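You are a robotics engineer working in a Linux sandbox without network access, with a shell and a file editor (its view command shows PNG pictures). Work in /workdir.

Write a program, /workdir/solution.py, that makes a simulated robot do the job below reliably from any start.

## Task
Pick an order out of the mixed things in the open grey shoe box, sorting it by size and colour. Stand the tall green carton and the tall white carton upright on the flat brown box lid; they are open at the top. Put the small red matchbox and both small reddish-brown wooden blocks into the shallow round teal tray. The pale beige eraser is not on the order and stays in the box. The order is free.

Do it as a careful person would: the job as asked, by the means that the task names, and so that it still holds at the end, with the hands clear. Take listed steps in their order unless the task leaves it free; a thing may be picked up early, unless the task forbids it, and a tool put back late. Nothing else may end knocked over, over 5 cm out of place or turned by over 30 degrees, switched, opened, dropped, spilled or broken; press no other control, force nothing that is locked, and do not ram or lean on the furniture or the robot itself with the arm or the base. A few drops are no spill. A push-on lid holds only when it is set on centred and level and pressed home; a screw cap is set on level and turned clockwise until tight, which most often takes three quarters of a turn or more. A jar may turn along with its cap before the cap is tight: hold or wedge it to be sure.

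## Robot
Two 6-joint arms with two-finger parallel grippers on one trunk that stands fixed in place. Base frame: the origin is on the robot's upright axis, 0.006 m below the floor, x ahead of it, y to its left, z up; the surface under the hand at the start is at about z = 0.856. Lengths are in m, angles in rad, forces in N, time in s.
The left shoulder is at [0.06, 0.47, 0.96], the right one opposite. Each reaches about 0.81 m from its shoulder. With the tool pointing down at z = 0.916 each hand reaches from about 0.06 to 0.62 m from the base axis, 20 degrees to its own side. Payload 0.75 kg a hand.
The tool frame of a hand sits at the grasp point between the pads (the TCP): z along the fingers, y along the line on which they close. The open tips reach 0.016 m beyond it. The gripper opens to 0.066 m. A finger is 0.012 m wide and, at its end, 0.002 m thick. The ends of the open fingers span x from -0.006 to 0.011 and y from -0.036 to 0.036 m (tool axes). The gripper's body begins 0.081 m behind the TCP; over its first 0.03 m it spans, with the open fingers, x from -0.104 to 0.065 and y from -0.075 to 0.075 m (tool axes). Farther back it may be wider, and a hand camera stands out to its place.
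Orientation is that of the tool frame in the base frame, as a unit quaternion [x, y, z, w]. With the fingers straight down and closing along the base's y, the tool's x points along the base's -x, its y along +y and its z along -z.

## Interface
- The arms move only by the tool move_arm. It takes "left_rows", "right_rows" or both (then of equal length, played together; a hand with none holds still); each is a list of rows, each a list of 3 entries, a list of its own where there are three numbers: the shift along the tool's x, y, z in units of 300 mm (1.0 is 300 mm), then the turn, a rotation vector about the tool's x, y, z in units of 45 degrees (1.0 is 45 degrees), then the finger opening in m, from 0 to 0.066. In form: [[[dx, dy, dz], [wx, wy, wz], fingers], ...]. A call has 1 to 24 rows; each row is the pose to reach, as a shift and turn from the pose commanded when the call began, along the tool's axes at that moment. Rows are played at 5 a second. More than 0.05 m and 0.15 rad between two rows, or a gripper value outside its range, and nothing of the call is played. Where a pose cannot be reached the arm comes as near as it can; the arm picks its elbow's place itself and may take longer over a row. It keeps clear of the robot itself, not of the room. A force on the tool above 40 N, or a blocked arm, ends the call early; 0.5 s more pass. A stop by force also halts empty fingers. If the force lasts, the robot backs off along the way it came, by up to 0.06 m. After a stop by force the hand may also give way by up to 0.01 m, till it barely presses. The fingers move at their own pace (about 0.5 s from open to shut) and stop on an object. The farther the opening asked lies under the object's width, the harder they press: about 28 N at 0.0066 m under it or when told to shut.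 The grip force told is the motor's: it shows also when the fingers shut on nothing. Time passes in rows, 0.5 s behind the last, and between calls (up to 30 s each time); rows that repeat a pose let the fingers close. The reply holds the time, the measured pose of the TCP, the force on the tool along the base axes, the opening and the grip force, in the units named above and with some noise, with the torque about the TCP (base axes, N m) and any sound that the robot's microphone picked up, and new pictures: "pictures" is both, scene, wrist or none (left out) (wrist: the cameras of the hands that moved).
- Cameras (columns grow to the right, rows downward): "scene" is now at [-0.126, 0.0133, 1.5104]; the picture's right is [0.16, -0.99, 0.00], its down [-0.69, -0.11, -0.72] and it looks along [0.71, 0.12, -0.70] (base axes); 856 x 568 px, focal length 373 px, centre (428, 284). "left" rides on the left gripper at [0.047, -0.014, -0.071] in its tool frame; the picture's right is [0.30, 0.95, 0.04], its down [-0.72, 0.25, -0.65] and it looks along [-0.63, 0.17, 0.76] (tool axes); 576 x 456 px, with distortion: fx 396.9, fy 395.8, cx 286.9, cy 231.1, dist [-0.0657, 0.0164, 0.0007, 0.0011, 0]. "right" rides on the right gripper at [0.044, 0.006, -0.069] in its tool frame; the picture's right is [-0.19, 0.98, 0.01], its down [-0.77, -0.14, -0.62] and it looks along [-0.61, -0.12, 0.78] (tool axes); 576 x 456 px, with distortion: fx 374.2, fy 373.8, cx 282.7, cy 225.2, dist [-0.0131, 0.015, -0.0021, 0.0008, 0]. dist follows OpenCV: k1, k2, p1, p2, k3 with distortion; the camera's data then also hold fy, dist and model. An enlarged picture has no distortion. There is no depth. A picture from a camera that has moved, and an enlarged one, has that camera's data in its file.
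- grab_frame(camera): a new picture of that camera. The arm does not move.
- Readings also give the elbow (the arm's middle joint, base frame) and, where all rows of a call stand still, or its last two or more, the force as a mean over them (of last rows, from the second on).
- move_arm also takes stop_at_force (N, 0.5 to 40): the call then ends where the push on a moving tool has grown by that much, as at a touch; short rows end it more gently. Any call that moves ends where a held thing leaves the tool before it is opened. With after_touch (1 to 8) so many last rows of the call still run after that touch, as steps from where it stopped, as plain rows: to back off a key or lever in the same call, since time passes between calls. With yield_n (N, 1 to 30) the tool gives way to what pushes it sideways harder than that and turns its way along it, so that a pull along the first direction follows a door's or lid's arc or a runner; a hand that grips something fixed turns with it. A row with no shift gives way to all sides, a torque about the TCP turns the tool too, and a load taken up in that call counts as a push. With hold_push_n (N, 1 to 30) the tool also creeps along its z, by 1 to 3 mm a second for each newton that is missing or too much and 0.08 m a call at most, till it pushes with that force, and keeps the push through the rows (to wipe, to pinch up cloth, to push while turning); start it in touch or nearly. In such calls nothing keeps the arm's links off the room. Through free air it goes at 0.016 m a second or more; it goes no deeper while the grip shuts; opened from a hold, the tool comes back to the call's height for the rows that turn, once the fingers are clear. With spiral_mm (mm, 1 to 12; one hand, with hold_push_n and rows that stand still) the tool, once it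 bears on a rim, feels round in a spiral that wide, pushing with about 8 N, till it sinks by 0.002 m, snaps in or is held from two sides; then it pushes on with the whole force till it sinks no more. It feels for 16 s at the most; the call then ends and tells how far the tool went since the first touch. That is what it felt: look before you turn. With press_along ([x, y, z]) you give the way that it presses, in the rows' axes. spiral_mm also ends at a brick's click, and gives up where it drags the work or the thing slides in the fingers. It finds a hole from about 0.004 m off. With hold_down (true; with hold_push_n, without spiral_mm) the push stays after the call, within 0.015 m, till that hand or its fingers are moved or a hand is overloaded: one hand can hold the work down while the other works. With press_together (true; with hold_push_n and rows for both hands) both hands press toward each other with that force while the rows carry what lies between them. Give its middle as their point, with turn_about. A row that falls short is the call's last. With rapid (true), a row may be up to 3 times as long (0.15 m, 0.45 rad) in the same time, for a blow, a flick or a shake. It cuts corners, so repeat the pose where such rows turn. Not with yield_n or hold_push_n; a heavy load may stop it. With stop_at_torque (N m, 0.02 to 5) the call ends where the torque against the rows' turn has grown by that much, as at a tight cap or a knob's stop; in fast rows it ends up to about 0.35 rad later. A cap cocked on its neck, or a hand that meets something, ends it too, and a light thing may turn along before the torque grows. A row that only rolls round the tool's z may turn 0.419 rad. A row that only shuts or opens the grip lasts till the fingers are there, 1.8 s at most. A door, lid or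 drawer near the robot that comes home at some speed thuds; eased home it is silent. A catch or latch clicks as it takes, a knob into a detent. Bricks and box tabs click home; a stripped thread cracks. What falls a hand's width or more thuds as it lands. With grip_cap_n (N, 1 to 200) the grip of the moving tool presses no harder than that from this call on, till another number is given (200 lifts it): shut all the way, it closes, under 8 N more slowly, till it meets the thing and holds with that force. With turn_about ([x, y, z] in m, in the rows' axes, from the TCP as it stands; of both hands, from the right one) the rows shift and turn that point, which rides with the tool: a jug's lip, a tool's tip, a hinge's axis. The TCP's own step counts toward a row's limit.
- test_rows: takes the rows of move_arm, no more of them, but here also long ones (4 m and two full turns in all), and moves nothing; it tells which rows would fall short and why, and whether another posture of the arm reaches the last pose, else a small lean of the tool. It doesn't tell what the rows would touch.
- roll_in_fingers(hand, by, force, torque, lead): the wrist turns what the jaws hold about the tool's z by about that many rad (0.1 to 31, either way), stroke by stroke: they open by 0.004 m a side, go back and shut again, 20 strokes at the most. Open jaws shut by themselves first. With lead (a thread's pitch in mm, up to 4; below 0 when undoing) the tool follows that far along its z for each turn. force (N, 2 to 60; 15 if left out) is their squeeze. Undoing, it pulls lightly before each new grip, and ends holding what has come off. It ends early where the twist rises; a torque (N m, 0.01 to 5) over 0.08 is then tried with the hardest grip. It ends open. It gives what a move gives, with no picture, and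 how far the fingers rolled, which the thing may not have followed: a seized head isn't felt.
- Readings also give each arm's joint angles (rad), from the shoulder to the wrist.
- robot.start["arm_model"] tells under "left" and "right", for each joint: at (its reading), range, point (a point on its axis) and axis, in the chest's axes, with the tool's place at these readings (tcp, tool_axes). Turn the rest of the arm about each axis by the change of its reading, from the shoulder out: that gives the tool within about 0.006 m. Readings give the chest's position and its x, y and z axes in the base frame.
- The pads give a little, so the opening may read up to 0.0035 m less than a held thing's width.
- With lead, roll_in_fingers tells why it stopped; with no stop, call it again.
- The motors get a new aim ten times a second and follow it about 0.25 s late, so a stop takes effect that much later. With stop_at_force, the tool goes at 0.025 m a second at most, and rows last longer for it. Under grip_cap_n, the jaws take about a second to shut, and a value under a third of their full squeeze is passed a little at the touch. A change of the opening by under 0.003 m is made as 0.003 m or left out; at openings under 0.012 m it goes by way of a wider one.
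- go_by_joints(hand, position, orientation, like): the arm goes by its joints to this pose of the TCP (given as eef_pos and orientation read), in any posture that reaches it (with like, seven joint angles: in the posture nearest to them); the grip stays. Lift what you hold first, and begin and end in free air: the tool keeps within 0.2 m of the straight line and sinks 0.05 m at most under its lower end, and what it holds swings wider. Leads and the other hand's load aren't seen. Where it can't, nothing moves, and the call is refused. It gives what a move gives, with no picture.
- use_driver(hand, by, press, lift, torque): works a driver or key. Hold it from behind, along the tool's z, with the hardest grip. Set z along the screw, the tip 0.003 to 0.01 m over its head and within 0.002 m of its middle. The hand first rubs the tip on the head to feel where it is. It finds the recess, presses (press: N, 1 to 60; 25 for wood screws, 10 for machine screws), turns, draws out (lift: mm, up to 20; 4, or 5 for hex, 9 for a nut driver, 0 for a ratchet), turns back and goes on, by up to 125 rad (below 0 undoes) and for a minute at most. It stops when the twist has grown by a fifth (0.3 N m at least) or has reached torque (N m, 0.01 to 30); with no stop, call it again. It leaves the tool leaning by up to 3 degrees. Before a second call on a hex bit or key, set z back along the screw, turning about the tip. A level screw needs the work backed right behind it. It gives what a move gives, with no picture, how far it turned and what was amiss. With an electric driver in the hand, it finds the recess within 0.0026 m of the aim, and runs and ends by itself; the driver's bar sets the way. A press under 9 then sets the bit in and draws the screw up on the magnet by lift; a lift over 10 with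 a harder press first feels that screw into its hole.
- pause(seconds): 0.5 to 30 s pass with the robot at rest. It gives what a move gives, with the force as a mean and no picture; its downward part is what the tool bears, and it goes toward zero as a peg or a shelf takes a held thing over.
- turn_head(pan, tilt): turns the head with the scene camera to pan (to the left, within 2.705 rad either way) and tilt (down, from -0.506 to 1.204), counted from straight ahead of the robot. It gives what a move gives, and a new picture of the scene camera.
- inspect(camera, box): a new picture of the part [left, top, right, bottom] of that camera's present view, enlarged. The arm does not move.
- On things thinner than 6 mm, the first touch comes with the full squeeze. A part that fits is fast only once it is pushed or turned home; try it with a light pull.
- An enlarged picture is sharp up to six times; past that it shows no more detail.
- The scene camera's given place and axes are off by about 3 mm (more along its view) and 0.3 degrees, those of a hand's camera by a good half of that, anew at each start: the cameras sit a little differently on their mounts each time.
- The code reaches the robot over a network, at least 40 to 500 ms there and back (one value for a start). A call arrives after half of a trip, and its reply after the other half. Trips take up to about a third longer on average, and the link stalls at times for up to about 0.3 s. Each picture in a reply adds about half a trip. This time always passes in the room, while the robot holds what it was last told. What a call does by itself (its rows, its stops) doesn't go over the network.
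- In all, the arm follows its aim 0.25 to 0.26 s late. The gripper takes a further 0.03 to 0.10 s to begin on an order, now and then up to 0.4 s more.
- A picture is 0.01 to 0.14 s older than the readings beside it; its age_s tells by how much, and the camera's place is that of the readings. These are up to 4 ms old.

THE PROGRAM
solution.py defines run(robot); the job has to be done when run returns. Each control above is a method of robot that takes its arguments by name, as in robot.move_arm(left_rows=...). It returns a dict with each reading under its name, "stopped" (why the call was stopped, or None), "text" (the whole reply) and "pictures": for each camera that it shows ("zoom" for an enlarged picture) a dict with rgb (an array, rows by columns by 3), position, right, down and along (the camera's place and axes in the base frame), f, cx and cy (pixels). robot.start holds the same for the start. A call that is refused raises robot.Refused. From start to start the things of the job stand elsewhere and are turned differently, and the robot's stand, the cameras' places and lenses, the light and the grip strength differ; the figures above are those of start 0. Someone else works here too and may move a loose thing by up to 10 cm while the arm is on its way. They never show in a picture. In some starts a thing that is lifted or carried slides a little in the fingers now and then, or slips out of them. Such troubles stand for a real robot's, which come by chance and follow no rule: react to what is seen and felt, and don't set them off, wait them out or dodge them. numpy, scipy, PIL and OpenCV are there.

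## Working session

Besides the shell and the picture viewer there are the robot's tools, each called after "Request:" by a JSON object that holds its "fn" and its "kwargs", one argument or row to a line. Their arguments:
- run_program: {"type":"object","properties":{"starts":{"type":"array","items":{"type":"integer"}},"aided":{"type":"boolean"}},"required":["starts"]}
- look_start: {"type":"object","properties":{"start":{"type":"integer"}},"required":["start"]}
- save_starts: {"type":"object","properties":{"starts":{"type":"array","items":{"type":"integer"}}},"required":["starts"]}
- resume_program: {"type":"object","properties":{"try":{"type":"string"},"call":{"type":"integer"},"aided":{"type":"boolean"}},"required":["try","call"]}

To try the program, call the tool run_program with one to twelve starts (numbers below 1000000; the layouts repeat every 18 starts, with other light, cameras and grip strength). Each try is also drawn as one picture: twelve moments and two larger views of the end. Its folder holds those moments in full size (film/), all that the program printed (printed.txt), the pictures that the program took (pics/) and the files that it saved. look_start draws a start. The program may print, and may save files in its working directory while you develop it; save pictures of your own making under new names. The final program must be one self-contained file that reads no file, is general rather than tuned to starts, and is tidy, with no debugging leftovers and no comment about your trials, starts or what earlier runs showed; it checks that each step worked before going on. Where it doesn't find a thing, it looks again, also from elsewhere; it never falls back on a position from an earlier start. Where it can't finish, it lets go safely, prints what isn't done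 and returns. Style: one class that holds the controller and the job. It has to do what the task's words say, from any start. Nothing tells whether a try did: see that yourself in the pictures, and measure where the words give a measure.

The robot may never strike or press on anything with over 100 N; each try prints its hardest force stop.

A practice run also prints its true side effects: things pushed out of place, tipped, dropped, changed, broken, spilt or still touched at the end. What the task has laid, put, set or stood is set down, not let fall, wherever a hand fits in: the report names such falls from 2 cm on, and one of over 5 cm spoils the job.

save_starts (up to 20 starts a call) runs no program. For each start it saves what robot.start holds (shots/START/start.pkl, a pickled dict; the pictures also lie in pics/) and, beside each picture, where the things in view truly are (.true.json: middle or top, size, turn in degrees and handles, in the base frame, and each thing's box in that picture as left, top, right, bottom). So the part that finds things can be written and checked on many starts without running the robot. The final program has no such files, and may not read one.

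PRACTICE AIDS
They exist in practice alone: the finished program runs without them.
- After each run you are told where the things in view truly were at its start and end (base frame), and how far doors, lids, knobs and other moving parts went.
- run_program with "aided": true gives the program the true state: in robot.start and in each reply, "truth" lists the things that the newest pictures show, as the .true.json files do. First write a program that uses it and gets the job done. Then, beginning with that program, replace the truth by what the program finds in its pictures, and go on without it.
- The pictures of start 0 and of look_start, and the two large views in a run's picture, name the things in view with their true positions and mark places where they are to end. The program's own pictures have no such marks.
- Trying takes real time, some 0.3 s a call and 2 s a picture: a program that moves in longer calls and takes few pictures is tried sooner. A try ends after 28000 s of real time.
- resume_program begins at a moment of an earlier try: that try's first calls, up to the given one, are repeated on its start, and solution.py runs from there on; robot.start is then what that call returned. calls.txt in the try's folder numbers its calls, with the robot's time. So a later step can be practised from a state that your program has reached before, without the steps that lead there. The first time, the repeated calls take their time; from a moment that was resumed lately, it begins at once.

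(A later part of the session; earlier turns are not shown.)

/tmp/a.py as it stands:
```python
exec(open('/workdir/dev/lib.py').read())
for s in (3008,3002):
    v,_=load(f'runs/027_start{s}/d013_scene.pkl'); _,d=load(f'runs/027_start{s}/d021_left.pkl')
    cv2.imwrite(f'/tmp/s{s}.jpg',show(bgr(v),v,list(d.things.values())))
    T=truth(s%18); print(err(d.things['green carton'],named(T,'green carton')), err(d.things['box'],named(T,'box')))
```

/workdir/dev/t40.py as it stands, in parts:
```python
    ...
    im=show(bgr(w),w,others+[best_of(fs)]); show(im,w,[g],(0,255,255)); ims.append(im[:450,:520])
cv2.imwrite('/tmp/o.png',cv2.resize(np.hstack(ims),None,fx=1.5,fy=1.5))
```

Request:
{"fn": "run_program", "kwargs": {
  "starts": [6021,6022,6023,6024,6025,6026,6027,6028,6029]
}}

```text
start 6021: the program ran to its end; ended at 511 s after 195 calls; force stops 0; side effects: none; picture: runs/035_start6021/film.png
truly, at the start (base frame, m): pasta box middle [0.387, 0.129, 0.944], turned -178.0 degrees; box lid middle [0.35, 0.34, 0.861], turned -83.0 degrees; fragrant rice box middle [0.395, 0.041, 0.929], turned -160.0 degrees; matchbox middle [0.346, -0.039, 0.855], turned 97.0 degrees; teal lid top [0.448, -0.403, 0.847], turned -127.0 degrees; cedar block middle [0.471, -0.038, 0.857], turned 162.0 degrees; cedar block middle [0.405, -0.054, 0.857], turned 64.0 degrees; shoe box middle [0.396, 0.008, 0.904], turned -83.0 degrees; suede eraser middle [0.455, -0.106, 0.857], turned -83.0 degrees; left table drawer middle [0.433, 0.191, 0.743], slid to 0.0 (shut 0.0, open 0.32); left sneaker's shoelace middle [0.662, 0.125, 0.871]; left eyelet flap middle [0.729, 0.233, 0.91], turned to -0.5 degrees (shut 0.0, open 95.0); shoe tongue middle [0.725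, 0.214, 0.897], turned to -0.3 degrees (shut 0.0, open 60.0); right eyelet flap middle [0.731, 0.196, 0.91], turned to -0.4 degrees (shut 0.0, open 95.0); left-foot suede sneaker middle [0.709, 0.214, 0.884], turned -86.0 degrees; tub lid middle [0.448, -0.403, 0.854], turned -127.0 degrees
truly, at the end (base frame, m): pasta box middle [0.349, 0.395, 0.975], turned -178.0 degrees; box lid middle [0.351, 0.34, 0.861], turned -83.0 degrees; fragrant rice box middle [0.362, 0.283, 0.96], turned -160.0 degrees; matchbox middle [0.434, -0.367, 0.855], turned 67.0 degrees; teal lid top [0.45, -0.402, 0.847], turned -127.0 degrees; cedar block middle [0.436, -0.44, 0.857], turned 147.0 degrees; cedar block middle [0.491, -0.405, 0.857], turned 64.0 degrees; tub lid middle [0.45, -0.402, 0.854], turned -127.0 degrees; serving spoon middle [0.637, -0.328, 0.91], turned -81.0 degrees; shoe tongue middle [0.711, 0.509, 0.97], turned to 0.1 degrees (shut 0.0, open 60.0); lace end middle [0.677, 0.526, 0.916]; lace end middle [0.686, 0.481, 0.915]; mesh scourer middle [0.662, -0.451, 0.889]
truly, parts that move: left table drawer slides from 0 (shut) to 320 (open) mm: 0 at the start, 0 to 0 on the way, 0 at the end; left eyelet flap turns from 0 (shut) to 95 (open) degrees: -0.5 at the start, -0.5 to -0.5 on the way, -0.5 at the end; shoe tongue turns from 0 (shut) to 60 (open) degrees: -0.3 at the start, -1.1 to 0.1 on the way, 0.1 at the end; right eyelet flap turns from 0 (shut) to 95 (open) degrees: -0.4 at the start, -0.4 to -0.4 on the way, -0.4 at the end; shoe tongue turns from 0 (shut) to 60 (open) degrees: -1.1 at the start, -1.1 to -1.1 on the way, -1.1 at the end; shoe tongue turns from 0 (shut) to 60 (open) degrees: -0.3 at the start, -0.3 to -0.3 on the way, -0.3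 at the end; shoe tongue turns from 0 (shut) to 60 (open) degrees: 0.1 at the start, 0.1 to 0.1 on the way, 0.1 at the end; shoe tongue turns from 0 (shut) to 60 (open) degrees: 0 at the start, 0 to 0 on the way, 0 at the end
Setback: the block is not where it was
The order is complete.

start 6022: the program ran to its end; ended at 535 s after 219 calls; force stops 0; side effects: none; picture: runs/035_start6022/film.png
truly, at the start (base frame, m): pasta box middle [0.4, 0.042, 0.953], turned 179.0 degrees; box lid middle [0.37, 0.259, 0.869], turned -87.0 degrees; fragrant rice box middle [0.4, -0.041, 0.945], turned 172.0 degrees; matchbox middle [0.402, -0.114, 0.862], turned -114.0 degrees; teal lid top [0.412, -0.372, 0.855], turned -104.0 degrees; cedar block middle [0.468, -0.116, 0.865], turned -12.0 degrees; cedar block middle [0.339, -0.127, 0.865], turned 85.0 degrees; shoe box middle [0.395, -0.075, 0.911], turned -87.0 degrees; suede eraser middle [0.447, -0.192, 0.865], turned -87.0 degrees; tub lid middle [0.412, -0.372, 0.862], turned -104.0 degrees; lace end middle [0.684, -0.136, 0.908]; shoe tongue middle [0.708, -0.115, 0.945], turned to -1.1 degrees (shut 0.0, open 60.0)
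truly, at the end (base frame, m): pasta box middle [0.363, 0.315, 0.984], turned 177.0 degrees; box lid middle [0.37, 0.259, 0.869], turned -87.0 degrees; fragrant rice box middle [0.376, 0.203, 0.976], turned -173.0 degrees; matchbox middle [0.398, -0.412, 0.862], turned -144.0 degrees; teal lid top [0.415, -0.372, 0.855], turned -104.0 degrees; cedar block middle [0.46, -0.376, 0.865], turned -18.0 degrees; cedar block middle [0.399, -0.34, 0.865], turned 71.0 degrees; tub lid middle [0.415, -0.372, 0.862], turned -104.0 degrees; serving spoon middle [0.615, -0.424, 0.918], turned -85.0 degrees; steel bowl middle [0.7, -0.445, 0.977], turned -87.0 degrees; mesh scourer middle [0.633, -0.549, 0.896]; table spoon middle [0.629, -0.405, 0.874], turned -87.0 degrees; fork middle [0.64, -0.397, 0.873], turned 94.0 degrees; suede eraser middle [0.447, -0.18, 0.865], turned -87.0 degrees
truly, parts that move: shoe tongue turns from 0 (shut) to 60 (open) degrees: -1.1 at the start, -1.1 to 0.1 on the way, -1.1 at the end; upper cupboard door turns from 0 (shut) to 105 (open) degrees: 0 at the start, 0 to 0 on the way, 0 at the end; right eyelet flap turns from 0 (shut) to 95 (open) degrees: -0.4 at the start, -0.4 to -0.4 on the way, -0.4 at the end; left table drawer slides from 0 (shut) to 320 (open) mm: 0 at the start, 0 to 0 on the way, 0 at the end; shoe tongue turns from 0 (shut) to 60 (open) degrees: -1.1 at the start, -1.1 to -1.1 on the way, -1.1 at the end; shoe tongue turns from 0 (shut) to 60 (open) degrees: -0.2 at the start, -0.2 to -0.2 on the way, -0.2 at the end; shoe tongue turns from 0 (shut) to 60 (open) degrees: 0.1 at the start, 0.1 to 0.1 on the way, 0.1 at the end; shoe tongue turns from 0 (shut) to 60 (open) degrees: 0 at the start, 0 to 0 on the way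, 0 at the end
The order is complete.

start 6023: the program ran to its end; ended at 531 s after 222 calls; force stops 0; side effects: none; picture: runs/035_start6023/film.png
truly, at the start (base frame, m): pasta box middle [0.368, -0.018, 0.948], turned 2.0 degrees; box lid middle [0.354, 0.204, 0.871], turned -86.0 degrees; fragrant rice box middle [0.394, -0.1, 0.945], turned -160.0 degrees; matchbox middle [0.331, -0.193, 0.864], turned -82.0 degrees; teal lid top [0.364, -0.43, 0.857], turned 88.0 degrees; cedar block middle [0.446, -0.173, 0.868], turned 165.0 degrees; cedar block middle [0.38, -0.181, 0.868], turned -95.0 degrees; shoe box middle [0.383, -0.13, 0.913], turned -86.0 degrees; suede eraser middle [0.436, -0.247, 0.867], turned -86.0 degrees; tub lid middle [0.364, -0.43, 0.864], turned 88.0 degrees; lace end middle [0.689, 0.374, 0.925]; shoe tongue middle [0.723, 0.355, 0.98], turned to 0.1 degrees (shut 0.0, open 60.0); lace end middle [0.696, 0.328, 0.925]; lace end middle [0.728, 0.269, 0.925]; left-foot leather boot middle [0.75, 0.361, 0.92], turned -81.0 degrees
truly, at the end (base frame, m): pasta box middle [0.354, 0.257, 0.978], turned 3.0 degrees; box lid middle [0.354, 0.203, 0.871], turned -86.0 degrees; fragrant rice box middle [0.361, 0.142, 0.976], turned -175.0 degrees; matchbox middle [0.359, -0.472, 0.864], turned -126.0 degrees; teal lid top [0.367, -0.43, 0.857], turned 88.0 degrees; cedar block middle [0.357, -0.399, 0.868], turned 168.0 degrees; cedar block middle [0.423, -0.433, 0.868], turned -110.0 degrees; tub lid middle [0.367, -0.43, 0.864], turned 88.0 degrees; serving spoon middle [0.607, -0.477, 0.92], turned -84.0 degrees; suede eraser middle [0.441, -0.246, 0.867], turned -85.0 degrees; steel bowl middle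 [0.693, -0.497, 0.979], turned -86.0 degrees; table spoon middle [0.621, -0.458, 0.876], turned -87.0 degrees; mesh scourer middle [0.626, -0.602, 0.898]; fork middle [0.632, -0.449, 0.875], turned 95.0 degrees; plastic tumbler middle [0.695, -0.497, 0.936], turned -86.0 degrees; lace end middle [0.689, 0.374, 0.925]
truly, parts that move: shoe tongue turns from 0 (shut) to 60 (open) degrees: 0.1 at the start, -1.1 to 0.1 on the way, -1.1 at the end; shoe tongue turns from 0 (shut) to 60 (open) degrees: 0 at the start, 0 to 0 on the way, 0 at the end; shoe tongue turns from 0 (shut) to 60 (open) degrees: 0.1 at the start, 0.1 to 0.1 on the way, 0.1 at the end; left table drawer slides from 0 (shut) to 320 (open) mm: 0 at the start, 0 to 0 on the way, 0 at the end; right eyelet flap turns from 0 (shut) to 95 (open) degrees: -0.6 at the start, -0.6 to -0.6 on the way, -0.6 at the end; shoe tongue turns from 0 (shut) to 60 (open) degrees: -1.1 at the start, -1.1 to -1.1 on the way, -1.1 at the end; shoe tongue turns from 0 (shut) to 60 (open) degrees: -0.3 at the start, -0.3 to -0.3 on the way, -0.3 at the end; left eyelet flap turns from 0 (shut) to 95 (open) degrees: -0.6 at the start, -0.6 to -0.6 on the way, -0.6 at the end
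The order is complete.

start 6024: the program ran to its end; ended at 450 s after 206 calls; force stops 0; side effects: none; picture: runs/035_start6024/film.png
truly, at the start (base frame, m): pasta box middle [0.337, 0.027, 0.944], turned -177.0 degrees; box lid middle [0.32, 0.233, 0.865], turned -89.0 degrees; fragrant rice box middle [0.34, -0.07, 0.934], turned 11.0 degrees; matchbox middle [0.333, -0.158, 0.858], turned -95.0 degrees; teal lid top [0.318, -0.442, 0.851], turned 24.0 degrees; cedar block middle [0.393, -0.128, 0.862], turned 177.0 degrees; cedar block middle [0.274, -0.157, 0.862], turned 87.0 degrees; shoe box middle [0.329, -0.101, 0.908], turned -89.0 degrees; suede eraser middle [0.375, -0.221, 0.861], turned -89.0 degrees; left table drawer middle [0.385, 0.077, 0.747], slid to 0.0 (shut 0.0, open 0.32); tub lid middle [0.318, -0.442, 0.858], turned 24.0 degrees; left sneaker's shoelace middle [0.587, 0.0, 0.876]; lace end middle [0.615, -0.176, 0.904]; shoe tongue middle [0.639, -0.156, 0.941], turned to -1.1 degrees (shut 0.0, open 60.0); drinking glass middle [0.613, -0.365, 0.902], turned -89.0 degrees; right eyelet flap middle [0.683, 0.05, 0.914], turned to -0.6 degrees (shut 0.0, open 95.0)
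truly, at the end (base frame, m): pasta box middle [0.324, 0.288, 0.974], turned -178.0 degrees; box lid middle [0.32, 0.233, 0.865], turned -89.0 degrees; fragrant rice box middle [0.322, 0.172, 0.964], turned 10.0 degrees; matchbox middle [0.304, -0.409, 0.858], turned -95.0 degrees; teal lid top [0.321, -0.441, 0.851], turned 23.0 degrees; cedar block middle [0.366, -0.44, 0.862], turned 163.0 degrees; cedar block middle [0.3, -0.48, 0.862], turned 27.0 degrees; serving spoon middle [0.533, -0.461, 0.914], turned -87.0 degrees; tub lid middle [0.321, -0.441, 0.858], turned 23.0 degrees; steel bowl middle [0.617, -0.486, 0.974], turned -89.0 degrees; mesh scourer middle [0.545, -0.586, 0.893]; table spoon middle [0.548, -0.442, 0.87], turned -90.0 degrees; wooden stirring paddle middle [0.618, -0.414, 0.913], turned -89.0 degrees; drinking glass middle [0.613, -0.365, 0.902], turned -89.0 degrees; suede eraser middle [0.378, -0.212, 0.861], turned -89.0 degrees; plastic salad plate middle [0.687, -0.527, 0.963], turned -89.0 degrees
truly, parts that move: left table drawer slides from 0 (shut) to 320 (open) mm: 0 at the start, 0 to 0 on the way, 0 at the end; shoe tongue turns from 0 (shut) to 60 (open) degrees: -1.1 at the start, -1.1 to 0.1 on the way, -1.1 at the end; right eyelet flap turns from 0 (shut) to 95 (open) degrees: -0.6 at the start, -0.6 to -0.6 on the way, -0.6 at the end; shoe tongue turns from 0 (shut) to 60 (open) degrees: -1.1 at the start, -1.1 to -1.1 on the way, -1.1 at the end; shoe tongue turns from 0 (shut) to 60 (open) degrees: 0.1 at the start, 0.1 to 0.1 on the way, 0.1 at the end; shoe tongue turns from 0 (shut) to 60 (open) degrees: -0.3 at the start, -0.3 to -0.3 on the way, -0.3 at the end; shoe tongue turns from 0 (shut) to 60 (open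) degrees: -1.1 at the start, -1.1 to -1.1 on the way, -1.1 at the end; shoe tongue turns from 0 (shut) to 60 (open) degrees: 0 at the start, 0 to 0 on the way, 0 at the end
The order is complete.

start 6025: the program ran to its end; ended at 462 s after 198 calls; force stops 0; side effects: none; picture: runs/035_start6025/film.png
truly, at the start (base frame, m): pasta box middle [0.472, 0.123, 0.952], turned -175.0 degrees; box lid middle [0.436, 0.348, 0.863], turned -85.0 degrees; fragrant rice box middle [0.474, 0.044, 0.934], turned -169.0 degrees; matchbox middle [0.484, -0.055, 0.857], turned 125.0 degrees; teal lid top [0.486, -0.373, 0.85], turned -179.0 degrees; cedar block middle [0.528, -0.018, 0.859], turned 109.0 degrees; shoe box middle [0.472, 0.008, 0.906], turned -85.0 degrees; suede eraser middle [0.527, -0.108, 0.86], turned -85.0 degrees; left table drawer middle [0.514, 0.19, 0.745], slid to 0.0 (shut 0.0, open 0.32); tub lid middle [0.486, -0.373, 0.856], turned -179.0 degrees
truly, at the end (base frame, m): pasta box middle [0.435, 0.401, 0.983], turned -161.0 degrees; box lid middle [0.436, 0.348, 0.863], turned -85.0 degrees; fragrant rice box middle [0.444, 0.29, 0.965], turned -154.0 degrees; matchbox middle [0.474, -0.412, 0.857], turned 155.0 degrees; teal lid top [0.488, -0.373, 0.85], turned -179.0 degrees; cedar block middle [0.533, -0.372, 0.859], turned 138.0 degrees; cedar block middle [0.47, -0.338, 0.859], turned -115.0 degrees; tub lid middle [0.488, -0.373, 0.856], turned -179.0 degrees
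truly, parts that move: left table drawer slides from 0 (shut) to 320 (open) mm: 0 at the start, 0 to 0 on the way, 0 at the end; shoe tongue turns from 0 (shut) to 60 (open) degrees: -1.1 at the start, -1.1 to 0.1 on the way, -1.1 at the end; right eyelet flap turns from 0 (shut) to 95 (open) degrees: -0.4 at the start, -0.4 to -0.4 on the way, -0.4 at the end; shoe tongue turns from 0 (shut) to 60 (open) degrees: -1.1 at the start, -1.1 to -1.1 on the way, -1.1 at the end; shoe tongue turns from 0 (shut) to 60 (open) degrees: -0.3 at the start, -0.3 to -0.3 on the way, -0.3 at the end; left eyelet flap turns from 0 (shut) to 95 (open) degrees: -0.6 at the start, -0.6 to -0.6 on the way, -0.6 at the end; shoe tongue turns from 0 (shut) to 60 (open) degrees: 0 at the start, 0 to 0 on the way, 0 at the end; shoe tongue turns from 0 (shut) to 60 (open) degrees: 0.1 at the start, 0.1 to 0.1 on the way, 0.1 at the end
Setback: the green carton has moved
The order is complete.

start 6026: the program ran to its end; ended at 597 s after 220 calls; force stops 0; side effects: none; picture: runs/035_start6026/film.png
truly, at the start (base frame, m): pasta box middle [0.36, -0.016, 0.945], turned 167.0 degrees; box lid middle [0.384, 0.204, 0.863], turned -95.0 degrees; fragrant rice box middle [0.372, -0.099, 0.933], turned -2.0 degrees; matchbox middle [0.301, -0.163, 0.856], turned 72.0 degrees; teal lid top [0.327, -0.551, 0.849], turned 13.0 degrees; cedar block middle [0.436, -0.176, 0.859], turned -5.0 degrees; cedar block middle [0.374, -0.18, 0.859], turned -117.0 degrees; shoe box middle [0.361, -0.138, 0.905], turned -95.0 degrees; suede eraser middle [0.396, -0.262, 0.859], turned -94.0 degrees; left table drawer middle [0.433, 0.034, 0.744], slid to 0.0 (shut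 0.0, open 0.32); left sneaker's shoelace middle [0.62, -0.075, 0.873]; tub lid middle [0.327, -0.551, 0.855], turned 13.0 degrees; lace end middle [0.639, -0.239, 0.901]; shoe tongue middle [0.665, -0.222, 0.938], turned to -1.1 degrees (shut 0.0, open 60.0); serving spoon middle [0.531, -0.515, 0.911], turned -92.0 degrees; drinking glass middle [0.62, -0.427, 0.9], turned -95.0 degrees
truly, at the end (base frame, m): pasta box middle [0.394, 0.255, 0.976], turned 167.0 degrees; box lid middle [0.384, 0.204, 0.863], turned -95.0 degrees; fragrant rice box middle [0.379, 0.145, 0.964], turned -2.0 degrees; matchbox middle [0.311, -0.522, 0.856], turned 42.0 degrees; teal lid top [0.33, -0.552, 0.849], turned 13.0 degrees; cedar block middle [0.313, -0.591, 0.86], turned 9.0 degrees; cedar block middle [0.379, -0.558, 0.86], turned -132.0 degrees; serving spoon middle [0.531, -0.515, 0.911], turned -92.0 degrees; tub lid middle [0.33, -0.552, 0.855], turned 13.0 degrees; steel bowl middle [0.613, -0.548, 0.971], turned -94.0 degrees; suede eraser middle [0.396, -0.265, 0.859], turned -95.0 degrees; mesh scourer middle [0.532, -0.641, 0.89]; drinking glass middle [0.62, -0.427, 0.9], turned -95.0 degrees; wooden stirring paddle middle [0.62, -0.476, 0.911], turned -94.0 degrees; plastic salad plate middle [0.678, -0.595, 0.961], turned -94.0 degrees; shoe box middle [0.361, -0.141, 0.905], turned -95.0 degrees
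truly, parts that move: left table drawer slides from 0 (shut) to 320 (open) mm: 0 at the start, 0 to 0 on the way, 0 at the end; shoe tongue turns from 0 (shut) to 60 (open) degrees: -1.1 at the start, -1.1 to 0.1 on the way, -1.1 at the end; shoe tongue turns from 0 (shut) to 60 (open) degrees: -1.1 at the start, -1.1 to -1.1 on the way, -1.1 at the end; right eyelet flap turns from 0 (shut) to 95 (open) degrees: -0.4 at the start, -0.4 to -0.4 on the way, -0.4 at the end; shoe tongue turns from 0 (shut) to 60 (open) degrees: -0.3 at the start, -0.3 to -0.3 on the way, -0.3 at the end; shoe tongue turns from 0 (shut) to 60 (open) degrees: -1.1 at the start, -1.1 to -1.1 on the way, -1.1 at the end; shoe tongue turns from 0 (shut) to 60 (open) degrees: 0.1 at the start, 0.1 to 0.1 on the way, 0.1 at the end; shoe tongue turns from 0 (shut) to 60 (open) degrees: 0 at the start, 0 to 0 on the way, 0 at the end
The order is complete.

start 6027: the program ran to its end; ended at 513 s after 214 calls; force stops 0; side effects: none; picture: runs/035_start6027/film.png
truly, at the start (base frame, m): pasta box middle [0.406, 0.18, 0.957], turned -171.0 degrees; box lid middle [0.378, 0.394, 0.868], turned -87.0 degrees; fragrant rice box middle [0.4, 0.098, 0.943], turned 5.0 degrees; matchbox middle [0.35, 0.017, 0.861], turned 93.0 degrees; teal lid top [0.436, -0.362, 0.854], turned -115.0 degrees; cedar block middle [0.461, 0.022, 0.863], turned -68.0 degrees; cedar block middle [0.403, 0.026, 0.863], turned -84.0 degrees; shoe box middle [0.403, 0.06, 0.91], turned -87.0 degrees; suede eraser middle [0.455, -0.057, 0.864], turned -87.0 degrees; tub lid middle [0.436, -0.362, 0.86], turned -115.0 degrees; left table drawer middle [0.451, 0.242, 0.75], slid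 to 0.0 (shut 0.0, open 0.32)
truly, at the end (base frame, m): pasta box middle [0.377, 0.455, 0.987], turned -156.0 degrees; box lid middle [0.378, 0.394, 0.868], turned -87.0 degrees; fragrant rice box middle [0.389, 0.317, 0.973], turned 4.0 degrees; matchbox middle [0.428, -0.4, 0.861], turned 168.0 degrees; teal lid top [0.437, -0.362, 0.854], turned -115.0 degrees; cedar block middle [0.432, -0.322, 0.863], turned -84.0 degrees; cedar block middle [0.489, -0.359, 0.863], turned -99.0 degrees; tub lid middle [0.437, -0.362, 0.86], turned -115.0 degrees; serving spoon middle [0.623, -0.289, 0.916], turned -85.0 degrees; mesh scourer middle [0.641, -0.414, 0.895]
truly, parts that move: left table drawer slides from 0 (shut) to 320 (open) mm: 0 at the start, 0 to 0 on the way, 0 at the end; shoe tongue turns from 0 (shut) to 60 (open) degrees: -1.1 at the start, -1.1 to 0.1 on the way, -1.1 at the end; right eyelet flap turns from 0 (shut) to 95 (open) degrees: -0.4 at the start, -0.4 to -0.4 on the way, -0.4 at the end; shoe tongue turns from 0 (shut) to 60 (open) degrees: -1.1 at the start, -1.1 to -1.1 on the way, -1.1 at the end; shoe tongue turns from 0 (shut) to 60 (open) degrees: -0.3 at the start, -0.3 to -0.3 on the way, -0.3 at the end; shoe tongue turns from 0 (shut) to 60 (open) degrees: 0.1 at the start, 0.1 to 0.1 on the way, 0.1 at the end; shoe tongue turns from 0 (shut) to 60 (open) degrees: 0 at the start, 0 to 0 on the way, 0 at the end; left eyelet flap turns from 0 (shut) to 95 (open) degrees: -0.6 at the start, -0.6 to -0.6 on the way, -0.6 at the end
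The order is complete.

start 6028: the program ran to its end; ended at 470 s after 216 calls; force stops 0; side effects: none; picture: runs/035_start6028/film.png
truly, at the start (base frame, m): pasta box middle [0.402, 0.031, 0.942], turned 177.0 degrees; box lid middle [0.375, 0.246, 0.866], turned -87.0 degrees; fragrant rice box middle [0.405, -0.05, 0.933], turned -165.0 degrees; matchbox middle [0.471, -0.133, 0.859], turned -8.0 degrees; teal lid top [0.423, -0.427, 0.852], turned -108.0 degrees; cedar block middle [0.41, -0.144, 0.863], turned -72.0 degrees; cedar block middle [0.348, -0.155, 0.863], turned -87.0 degrees; suede eraser middle [0.453, -0.206, 0.862], turned -87.0 degrees; shoe box middle [0.4, -0.088, 0.908], turned -87.0 degrees; tub lid middle [0.423, -0.427, 0.859], turned -108.0 degrees; serving spoon middle [0.621, -0.438, 0.915], turned -85.0 degrees; drinking glass middle [0.697, -0.338, 0.903], turned -87.0 degrees; lace end middle [0.69, -0.149, 0.905]; shoe tongue middle [0.713, -0.128, 0.942], turned to -1.1 degrees (shut 0.0, open 60.0); wooden stirring paddle middle [0.704, -0.387, 0.914], turned -87.0 degrees; steel bowl middle [0.706, -0.459, 0.974], turned -87.0 degrees
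truly, at the end (base frame, m): pasta box middle [0.375, 0.299, 0.973], turned 176.0 degrees; box lid middle [0.375, 0.246, 0.866], turned -87.0 degrees; fragrant rice box middle [0.379, 0.187, 0.964], turned 179.0 degrees; matchbox middle [0.408, -0.395, 0.859], turned 52.0 degrees; teal lid top [0.426, -0.426, 0.852], turned -108.0 degrees; cedar block middle [0.407, -0.466, 0.863], turned -77.0 degrees; cedar block middle [0.468, -0.426, 0.863], turned 2.0 degrees; tub lid middle [0.426, -0.426, 0.859], turned -108.0 degrees; serving spoon middle [0.621, -0.438, 0.915], turned -85.0 degrees; steel bowl middle [0.706, -0.459, 0.974], turned -87.0 degrees; suede eraser middle [0.454, -0.213, 0.862], turned -87.0 degrees; mesh scourer middle [0.639, -0.562, 0.893]; table spoon middle [0.635, -0.418, 0.871], turned -87.0 degrees; fork middle [0.646, -0.41, 0.87], turned 94.0 degrees
truly, parts that move: shoe tongue turns from 0 (shut) to 60 (open) degrees: -1.1 at the start, -1.1 to 0.1 on the way, -1.1 at the end; left table drawer slides from 0 (shut) to 320 (open) mm: 0 at the start, 0 to 0 on the way, 0 at the end; right eyelet flap turns from 0 (shut) to 95 (open) degrees: -0.4 at the start, -0.4 to -0.4 on the way, -0.4 at the end; shoe tongue turns from 0 (shut) to 60 (open) degrees: -1.1 at the start, -1.1 to -1.1 on the way, -1.1 at the end; shoe tongue turns from 0 (shut) to 60 (open) degrees: -0.2 at the start, -0.2 to -0.2 on the way, -0.2 at the end; shoe tongue turns from 0 (shut) to 60 (open) degrees: 0.1 at the start, 0.1 to 0.1 on the way, 0.1 at the end; shoe tongue turns from 0 (shut) to 60 (open) degrees: 0 at the start, 0 to 0 on the way, 0 at the end; left eyelet flap turns from 0 (shut) to 95 (open) degrees: -0.6 at the start, -0.6 to -0.6 on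 the way, -0.6 at the end
The order is complete.

start 6029: the program ran to its end; ended at 389 s after 178 calls; force stops 0; side effects: none; picture: runs/035_start6029/film.png
truly, at the start (base frame, m): pasta box middle [0.347, -0.057, 0.956], turned -20.0 degrees; box lid middle [0.349, 0.164, 0.872], turned -92.0 degrees; fragrant rice box middle [0.349, -0.139, 0.95], turned 178.0 degrees; teal lid top [0.327, -0.471, 0.858], turned -112.0 degrees; cedar block middle [0.409, -0.224, 0.869], turned 70.0 degrees; cedar block middle [0.346, -0.211, 0.869], turned -150.0 degrees; shoe box middle [0.342, -0.171, 0.915], turned -92.0 degrees; suede eraser middle [0.383, -0.293, 0.868], turned -92.0 degrees; tub lid middle [0.327, -0.471, 0.865], turned -112.0 degrees; lace end middle [0.624, -0.259, 0.911]; left table drawer middle [0.407, 0.005, 0.754], slid to 0.0 (shut 0.0, open 0.32); shoe tongue middle [0.65, -0.241, 0.948], turned to -1.1 degrees (shut 0.0, open 60.0); drinking glass middle [0.614, -0.448, 0.91], turned -92.0 degrees; left sneaker's shoelace middle [0.609, -0.099, 0.883]; serving spoon middle [0.529, -0.54, 0.921], turned -90.0 degrees; lace end middle [0.671, -0.203, 0.907]
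truly, at the end (base frame, m): pasta box middle [0.348, 0.215, 0.987], turned -20.0 degrees; box lid middle [0.35, 0.164, 0.872], turned -92.0 degrees; fragrant rice box middle [0.345, 0.077, 0.981], turned -151.0 degrees; matchbox middle [0.315, -0.44, 0.865], turned -122.0 degrees; teal lid top [0.327, -0.471, 0.858], turned -112.0 degrees; cedar block middle [0.31, -0.511, 0.869], turned 145.0 degrees; cedar block middle [0.375, -0.476, 0.869], turned -133.0 degrees; tub lid middle [0.327, -0.471, 0.865], turned -112.0 degrees; serving spoon middle [0.529, -0.54, 0.921], turned -90.0 degrees; steel bowl middle [0.611, -0.569, 0.981], turned -92.0 degrees; suede eraser middle [0.383, -0.292, 0.868], turned -92.0 degrees; table spoon middle [0.544, -0.522, 0.878], turned -93.0 degrees; fork middle [0.556, -0.515, 0.876], turned 89.0 degrees; plastic tumbler middle [0.613, -0.569, 0.937], turned -92.0 degrees; drinking glass middle [0.614, -0.448, 0.91], turned -92.0 degrees; wooden stirring paddle middle [0.616, -0.497, 0.92], turned -92.0 degrees
truly, parts that move: left table drawer slides from 0 (shut) to 320 (open) mm: 0 at the start, 0 to 0 on the way, 0 at the end; shoe tongue turns from 0 (shut) to 60 (open) degrees: -1.1 at the start, -1.1 to -0.3 on the way, -1.1 at the end; right table drawer slides from 0 (shut) to 320 (open) mm: 0 at the start, 0 to 0 on the way, 0 at the end; right eyelet flap turns from 0 (shut) to 95 (open) degrees: -0.4 at the start, -0.4 to -0.4 on the way, -0.4 at the end; left eyelet flap turns from 0 (shut) to 95 (open) degrees: -0.5 at the start, -0.5 to -0.5 on the way, -0.5 at the end; shoe tongue turns from 0 (shut) to 60 (open) degrees: -1.1 at the start, -1.1 to -1.1 on the way, -1.1 at the end; shoe tongue turns from 0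 (shut) to 60 (open) degrees: -0.3 at the start, -0.3 to -0.3 on the way, -0.3 at the end; shoe tongue turns from 0 (shut) to 60 (open) degrees: -1.1 at the start, -1.1 to -1.1 on the way, -1.1 at the end
The order is complete.
```

```bash
cd /workdir && python - <<'EOF'
import glob,cv2,numpy as np
ims=[]
for d in sorted(glob.glob('runs/03[45]_*')):
    im=cv2.imread(sorted(glob.glob(d+'/film/*.png'))[-1]); h,w=im.shape[:2]
    im=cv2.resize(im[int(.25*h):int(.75*h),int(.08*w):int(.88*w)],(480,200)); cv2.putText(im,d[-4:],(4,16),0,.55,(0,0,255),2); ims.append(im)
cv2.imwrite('/tmp/o.png',np.vstack([np.hstack(ims[i:i+3]) for i in range(0,18,3)]))
EOF
cmp solution.py dev/solution_034_final.py && cmp solution.py runs/035_start6029/solution.py && echo same; grep -n "#" solution.py | grep -v -- "-----" | cut -c1-150
```

```text
same
101:# A carton bulges between its corners, and above its shoulder the flaps lean in toward the mouth.
427:# The least and the most brightness, redness and yellowness of each thing, as logarithms.
554:        # The table is as red as the blocks, so there the outline has to tell.
608:        # In the hand's shadow a carton's colour tells nothing.
643:# A carton is carried so high that it clears the wall even if it slides in the fingers unnoticed.
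894:# A carrying path has six poses on the way up, seven on the way across and six on the way down.
1014:# How far each joint gives for each metre of the tool's lever, and how much more under a carton.
1016:# How far friction holds each joint back; in the shoulder it grows with the load.
1018:# The doubt in each joint's zero, and in the place of an arm against the scene camera.
1298:            return False  # From afar a carton is not placed any better than that.
1596:            # The carton that is on the lid may have to make room.
```

View /tmp/o.png

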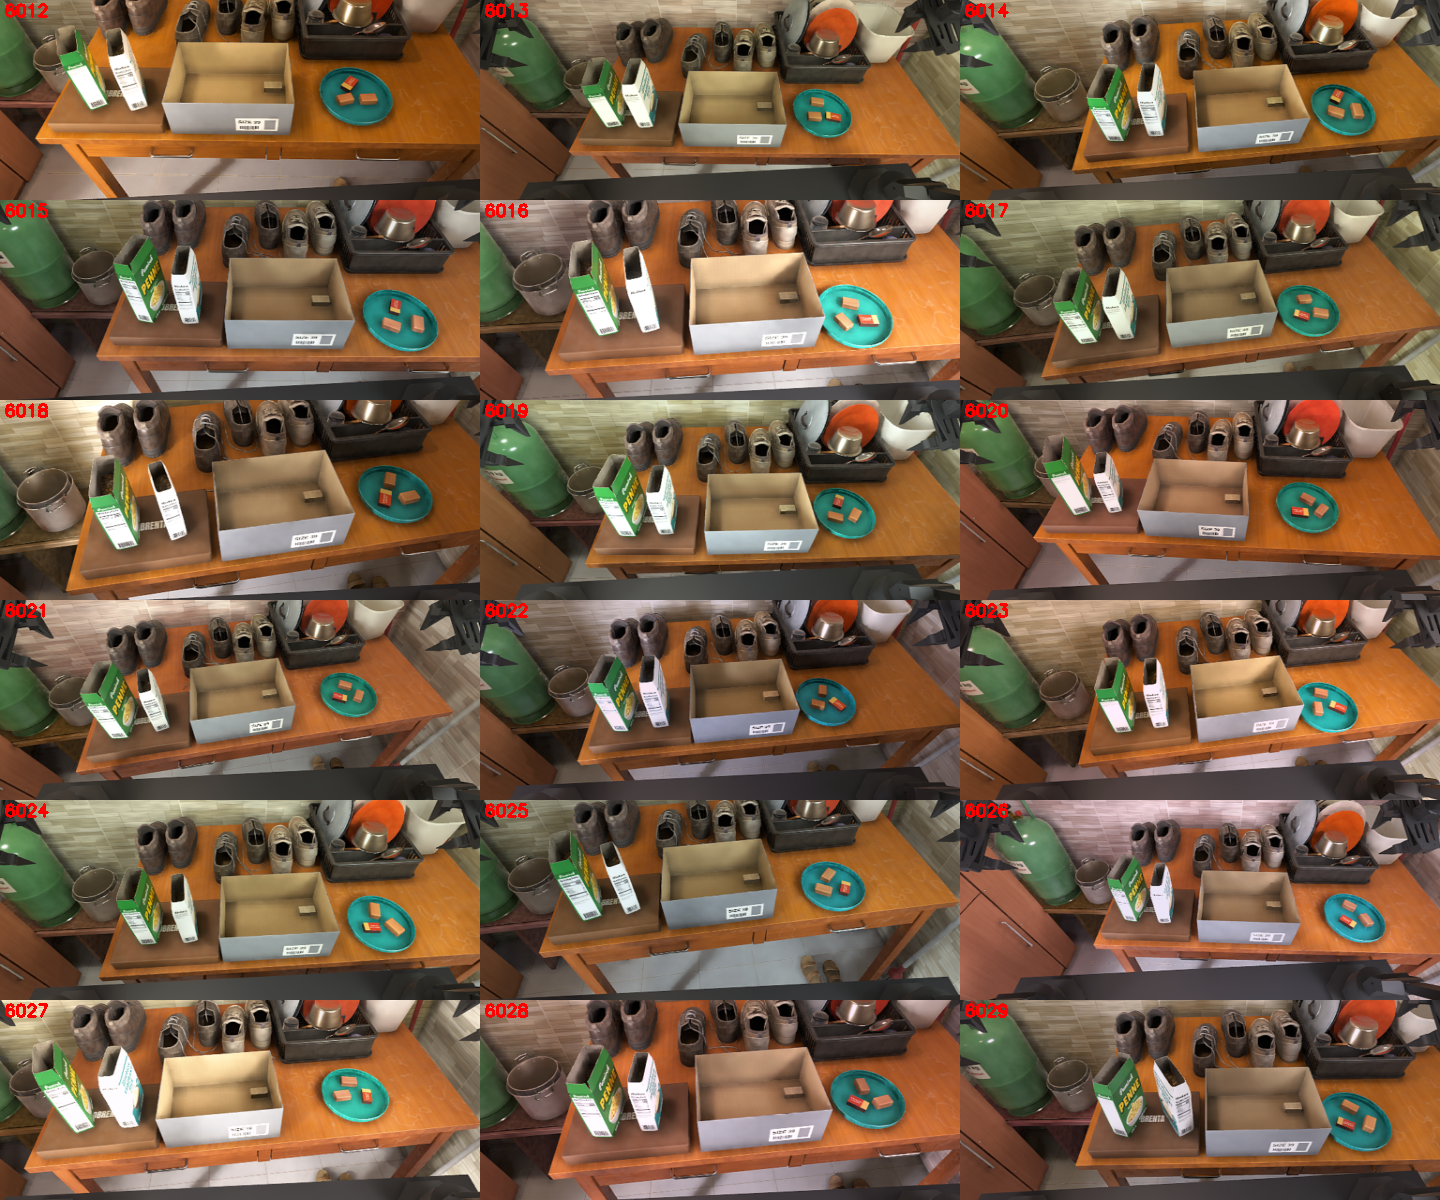

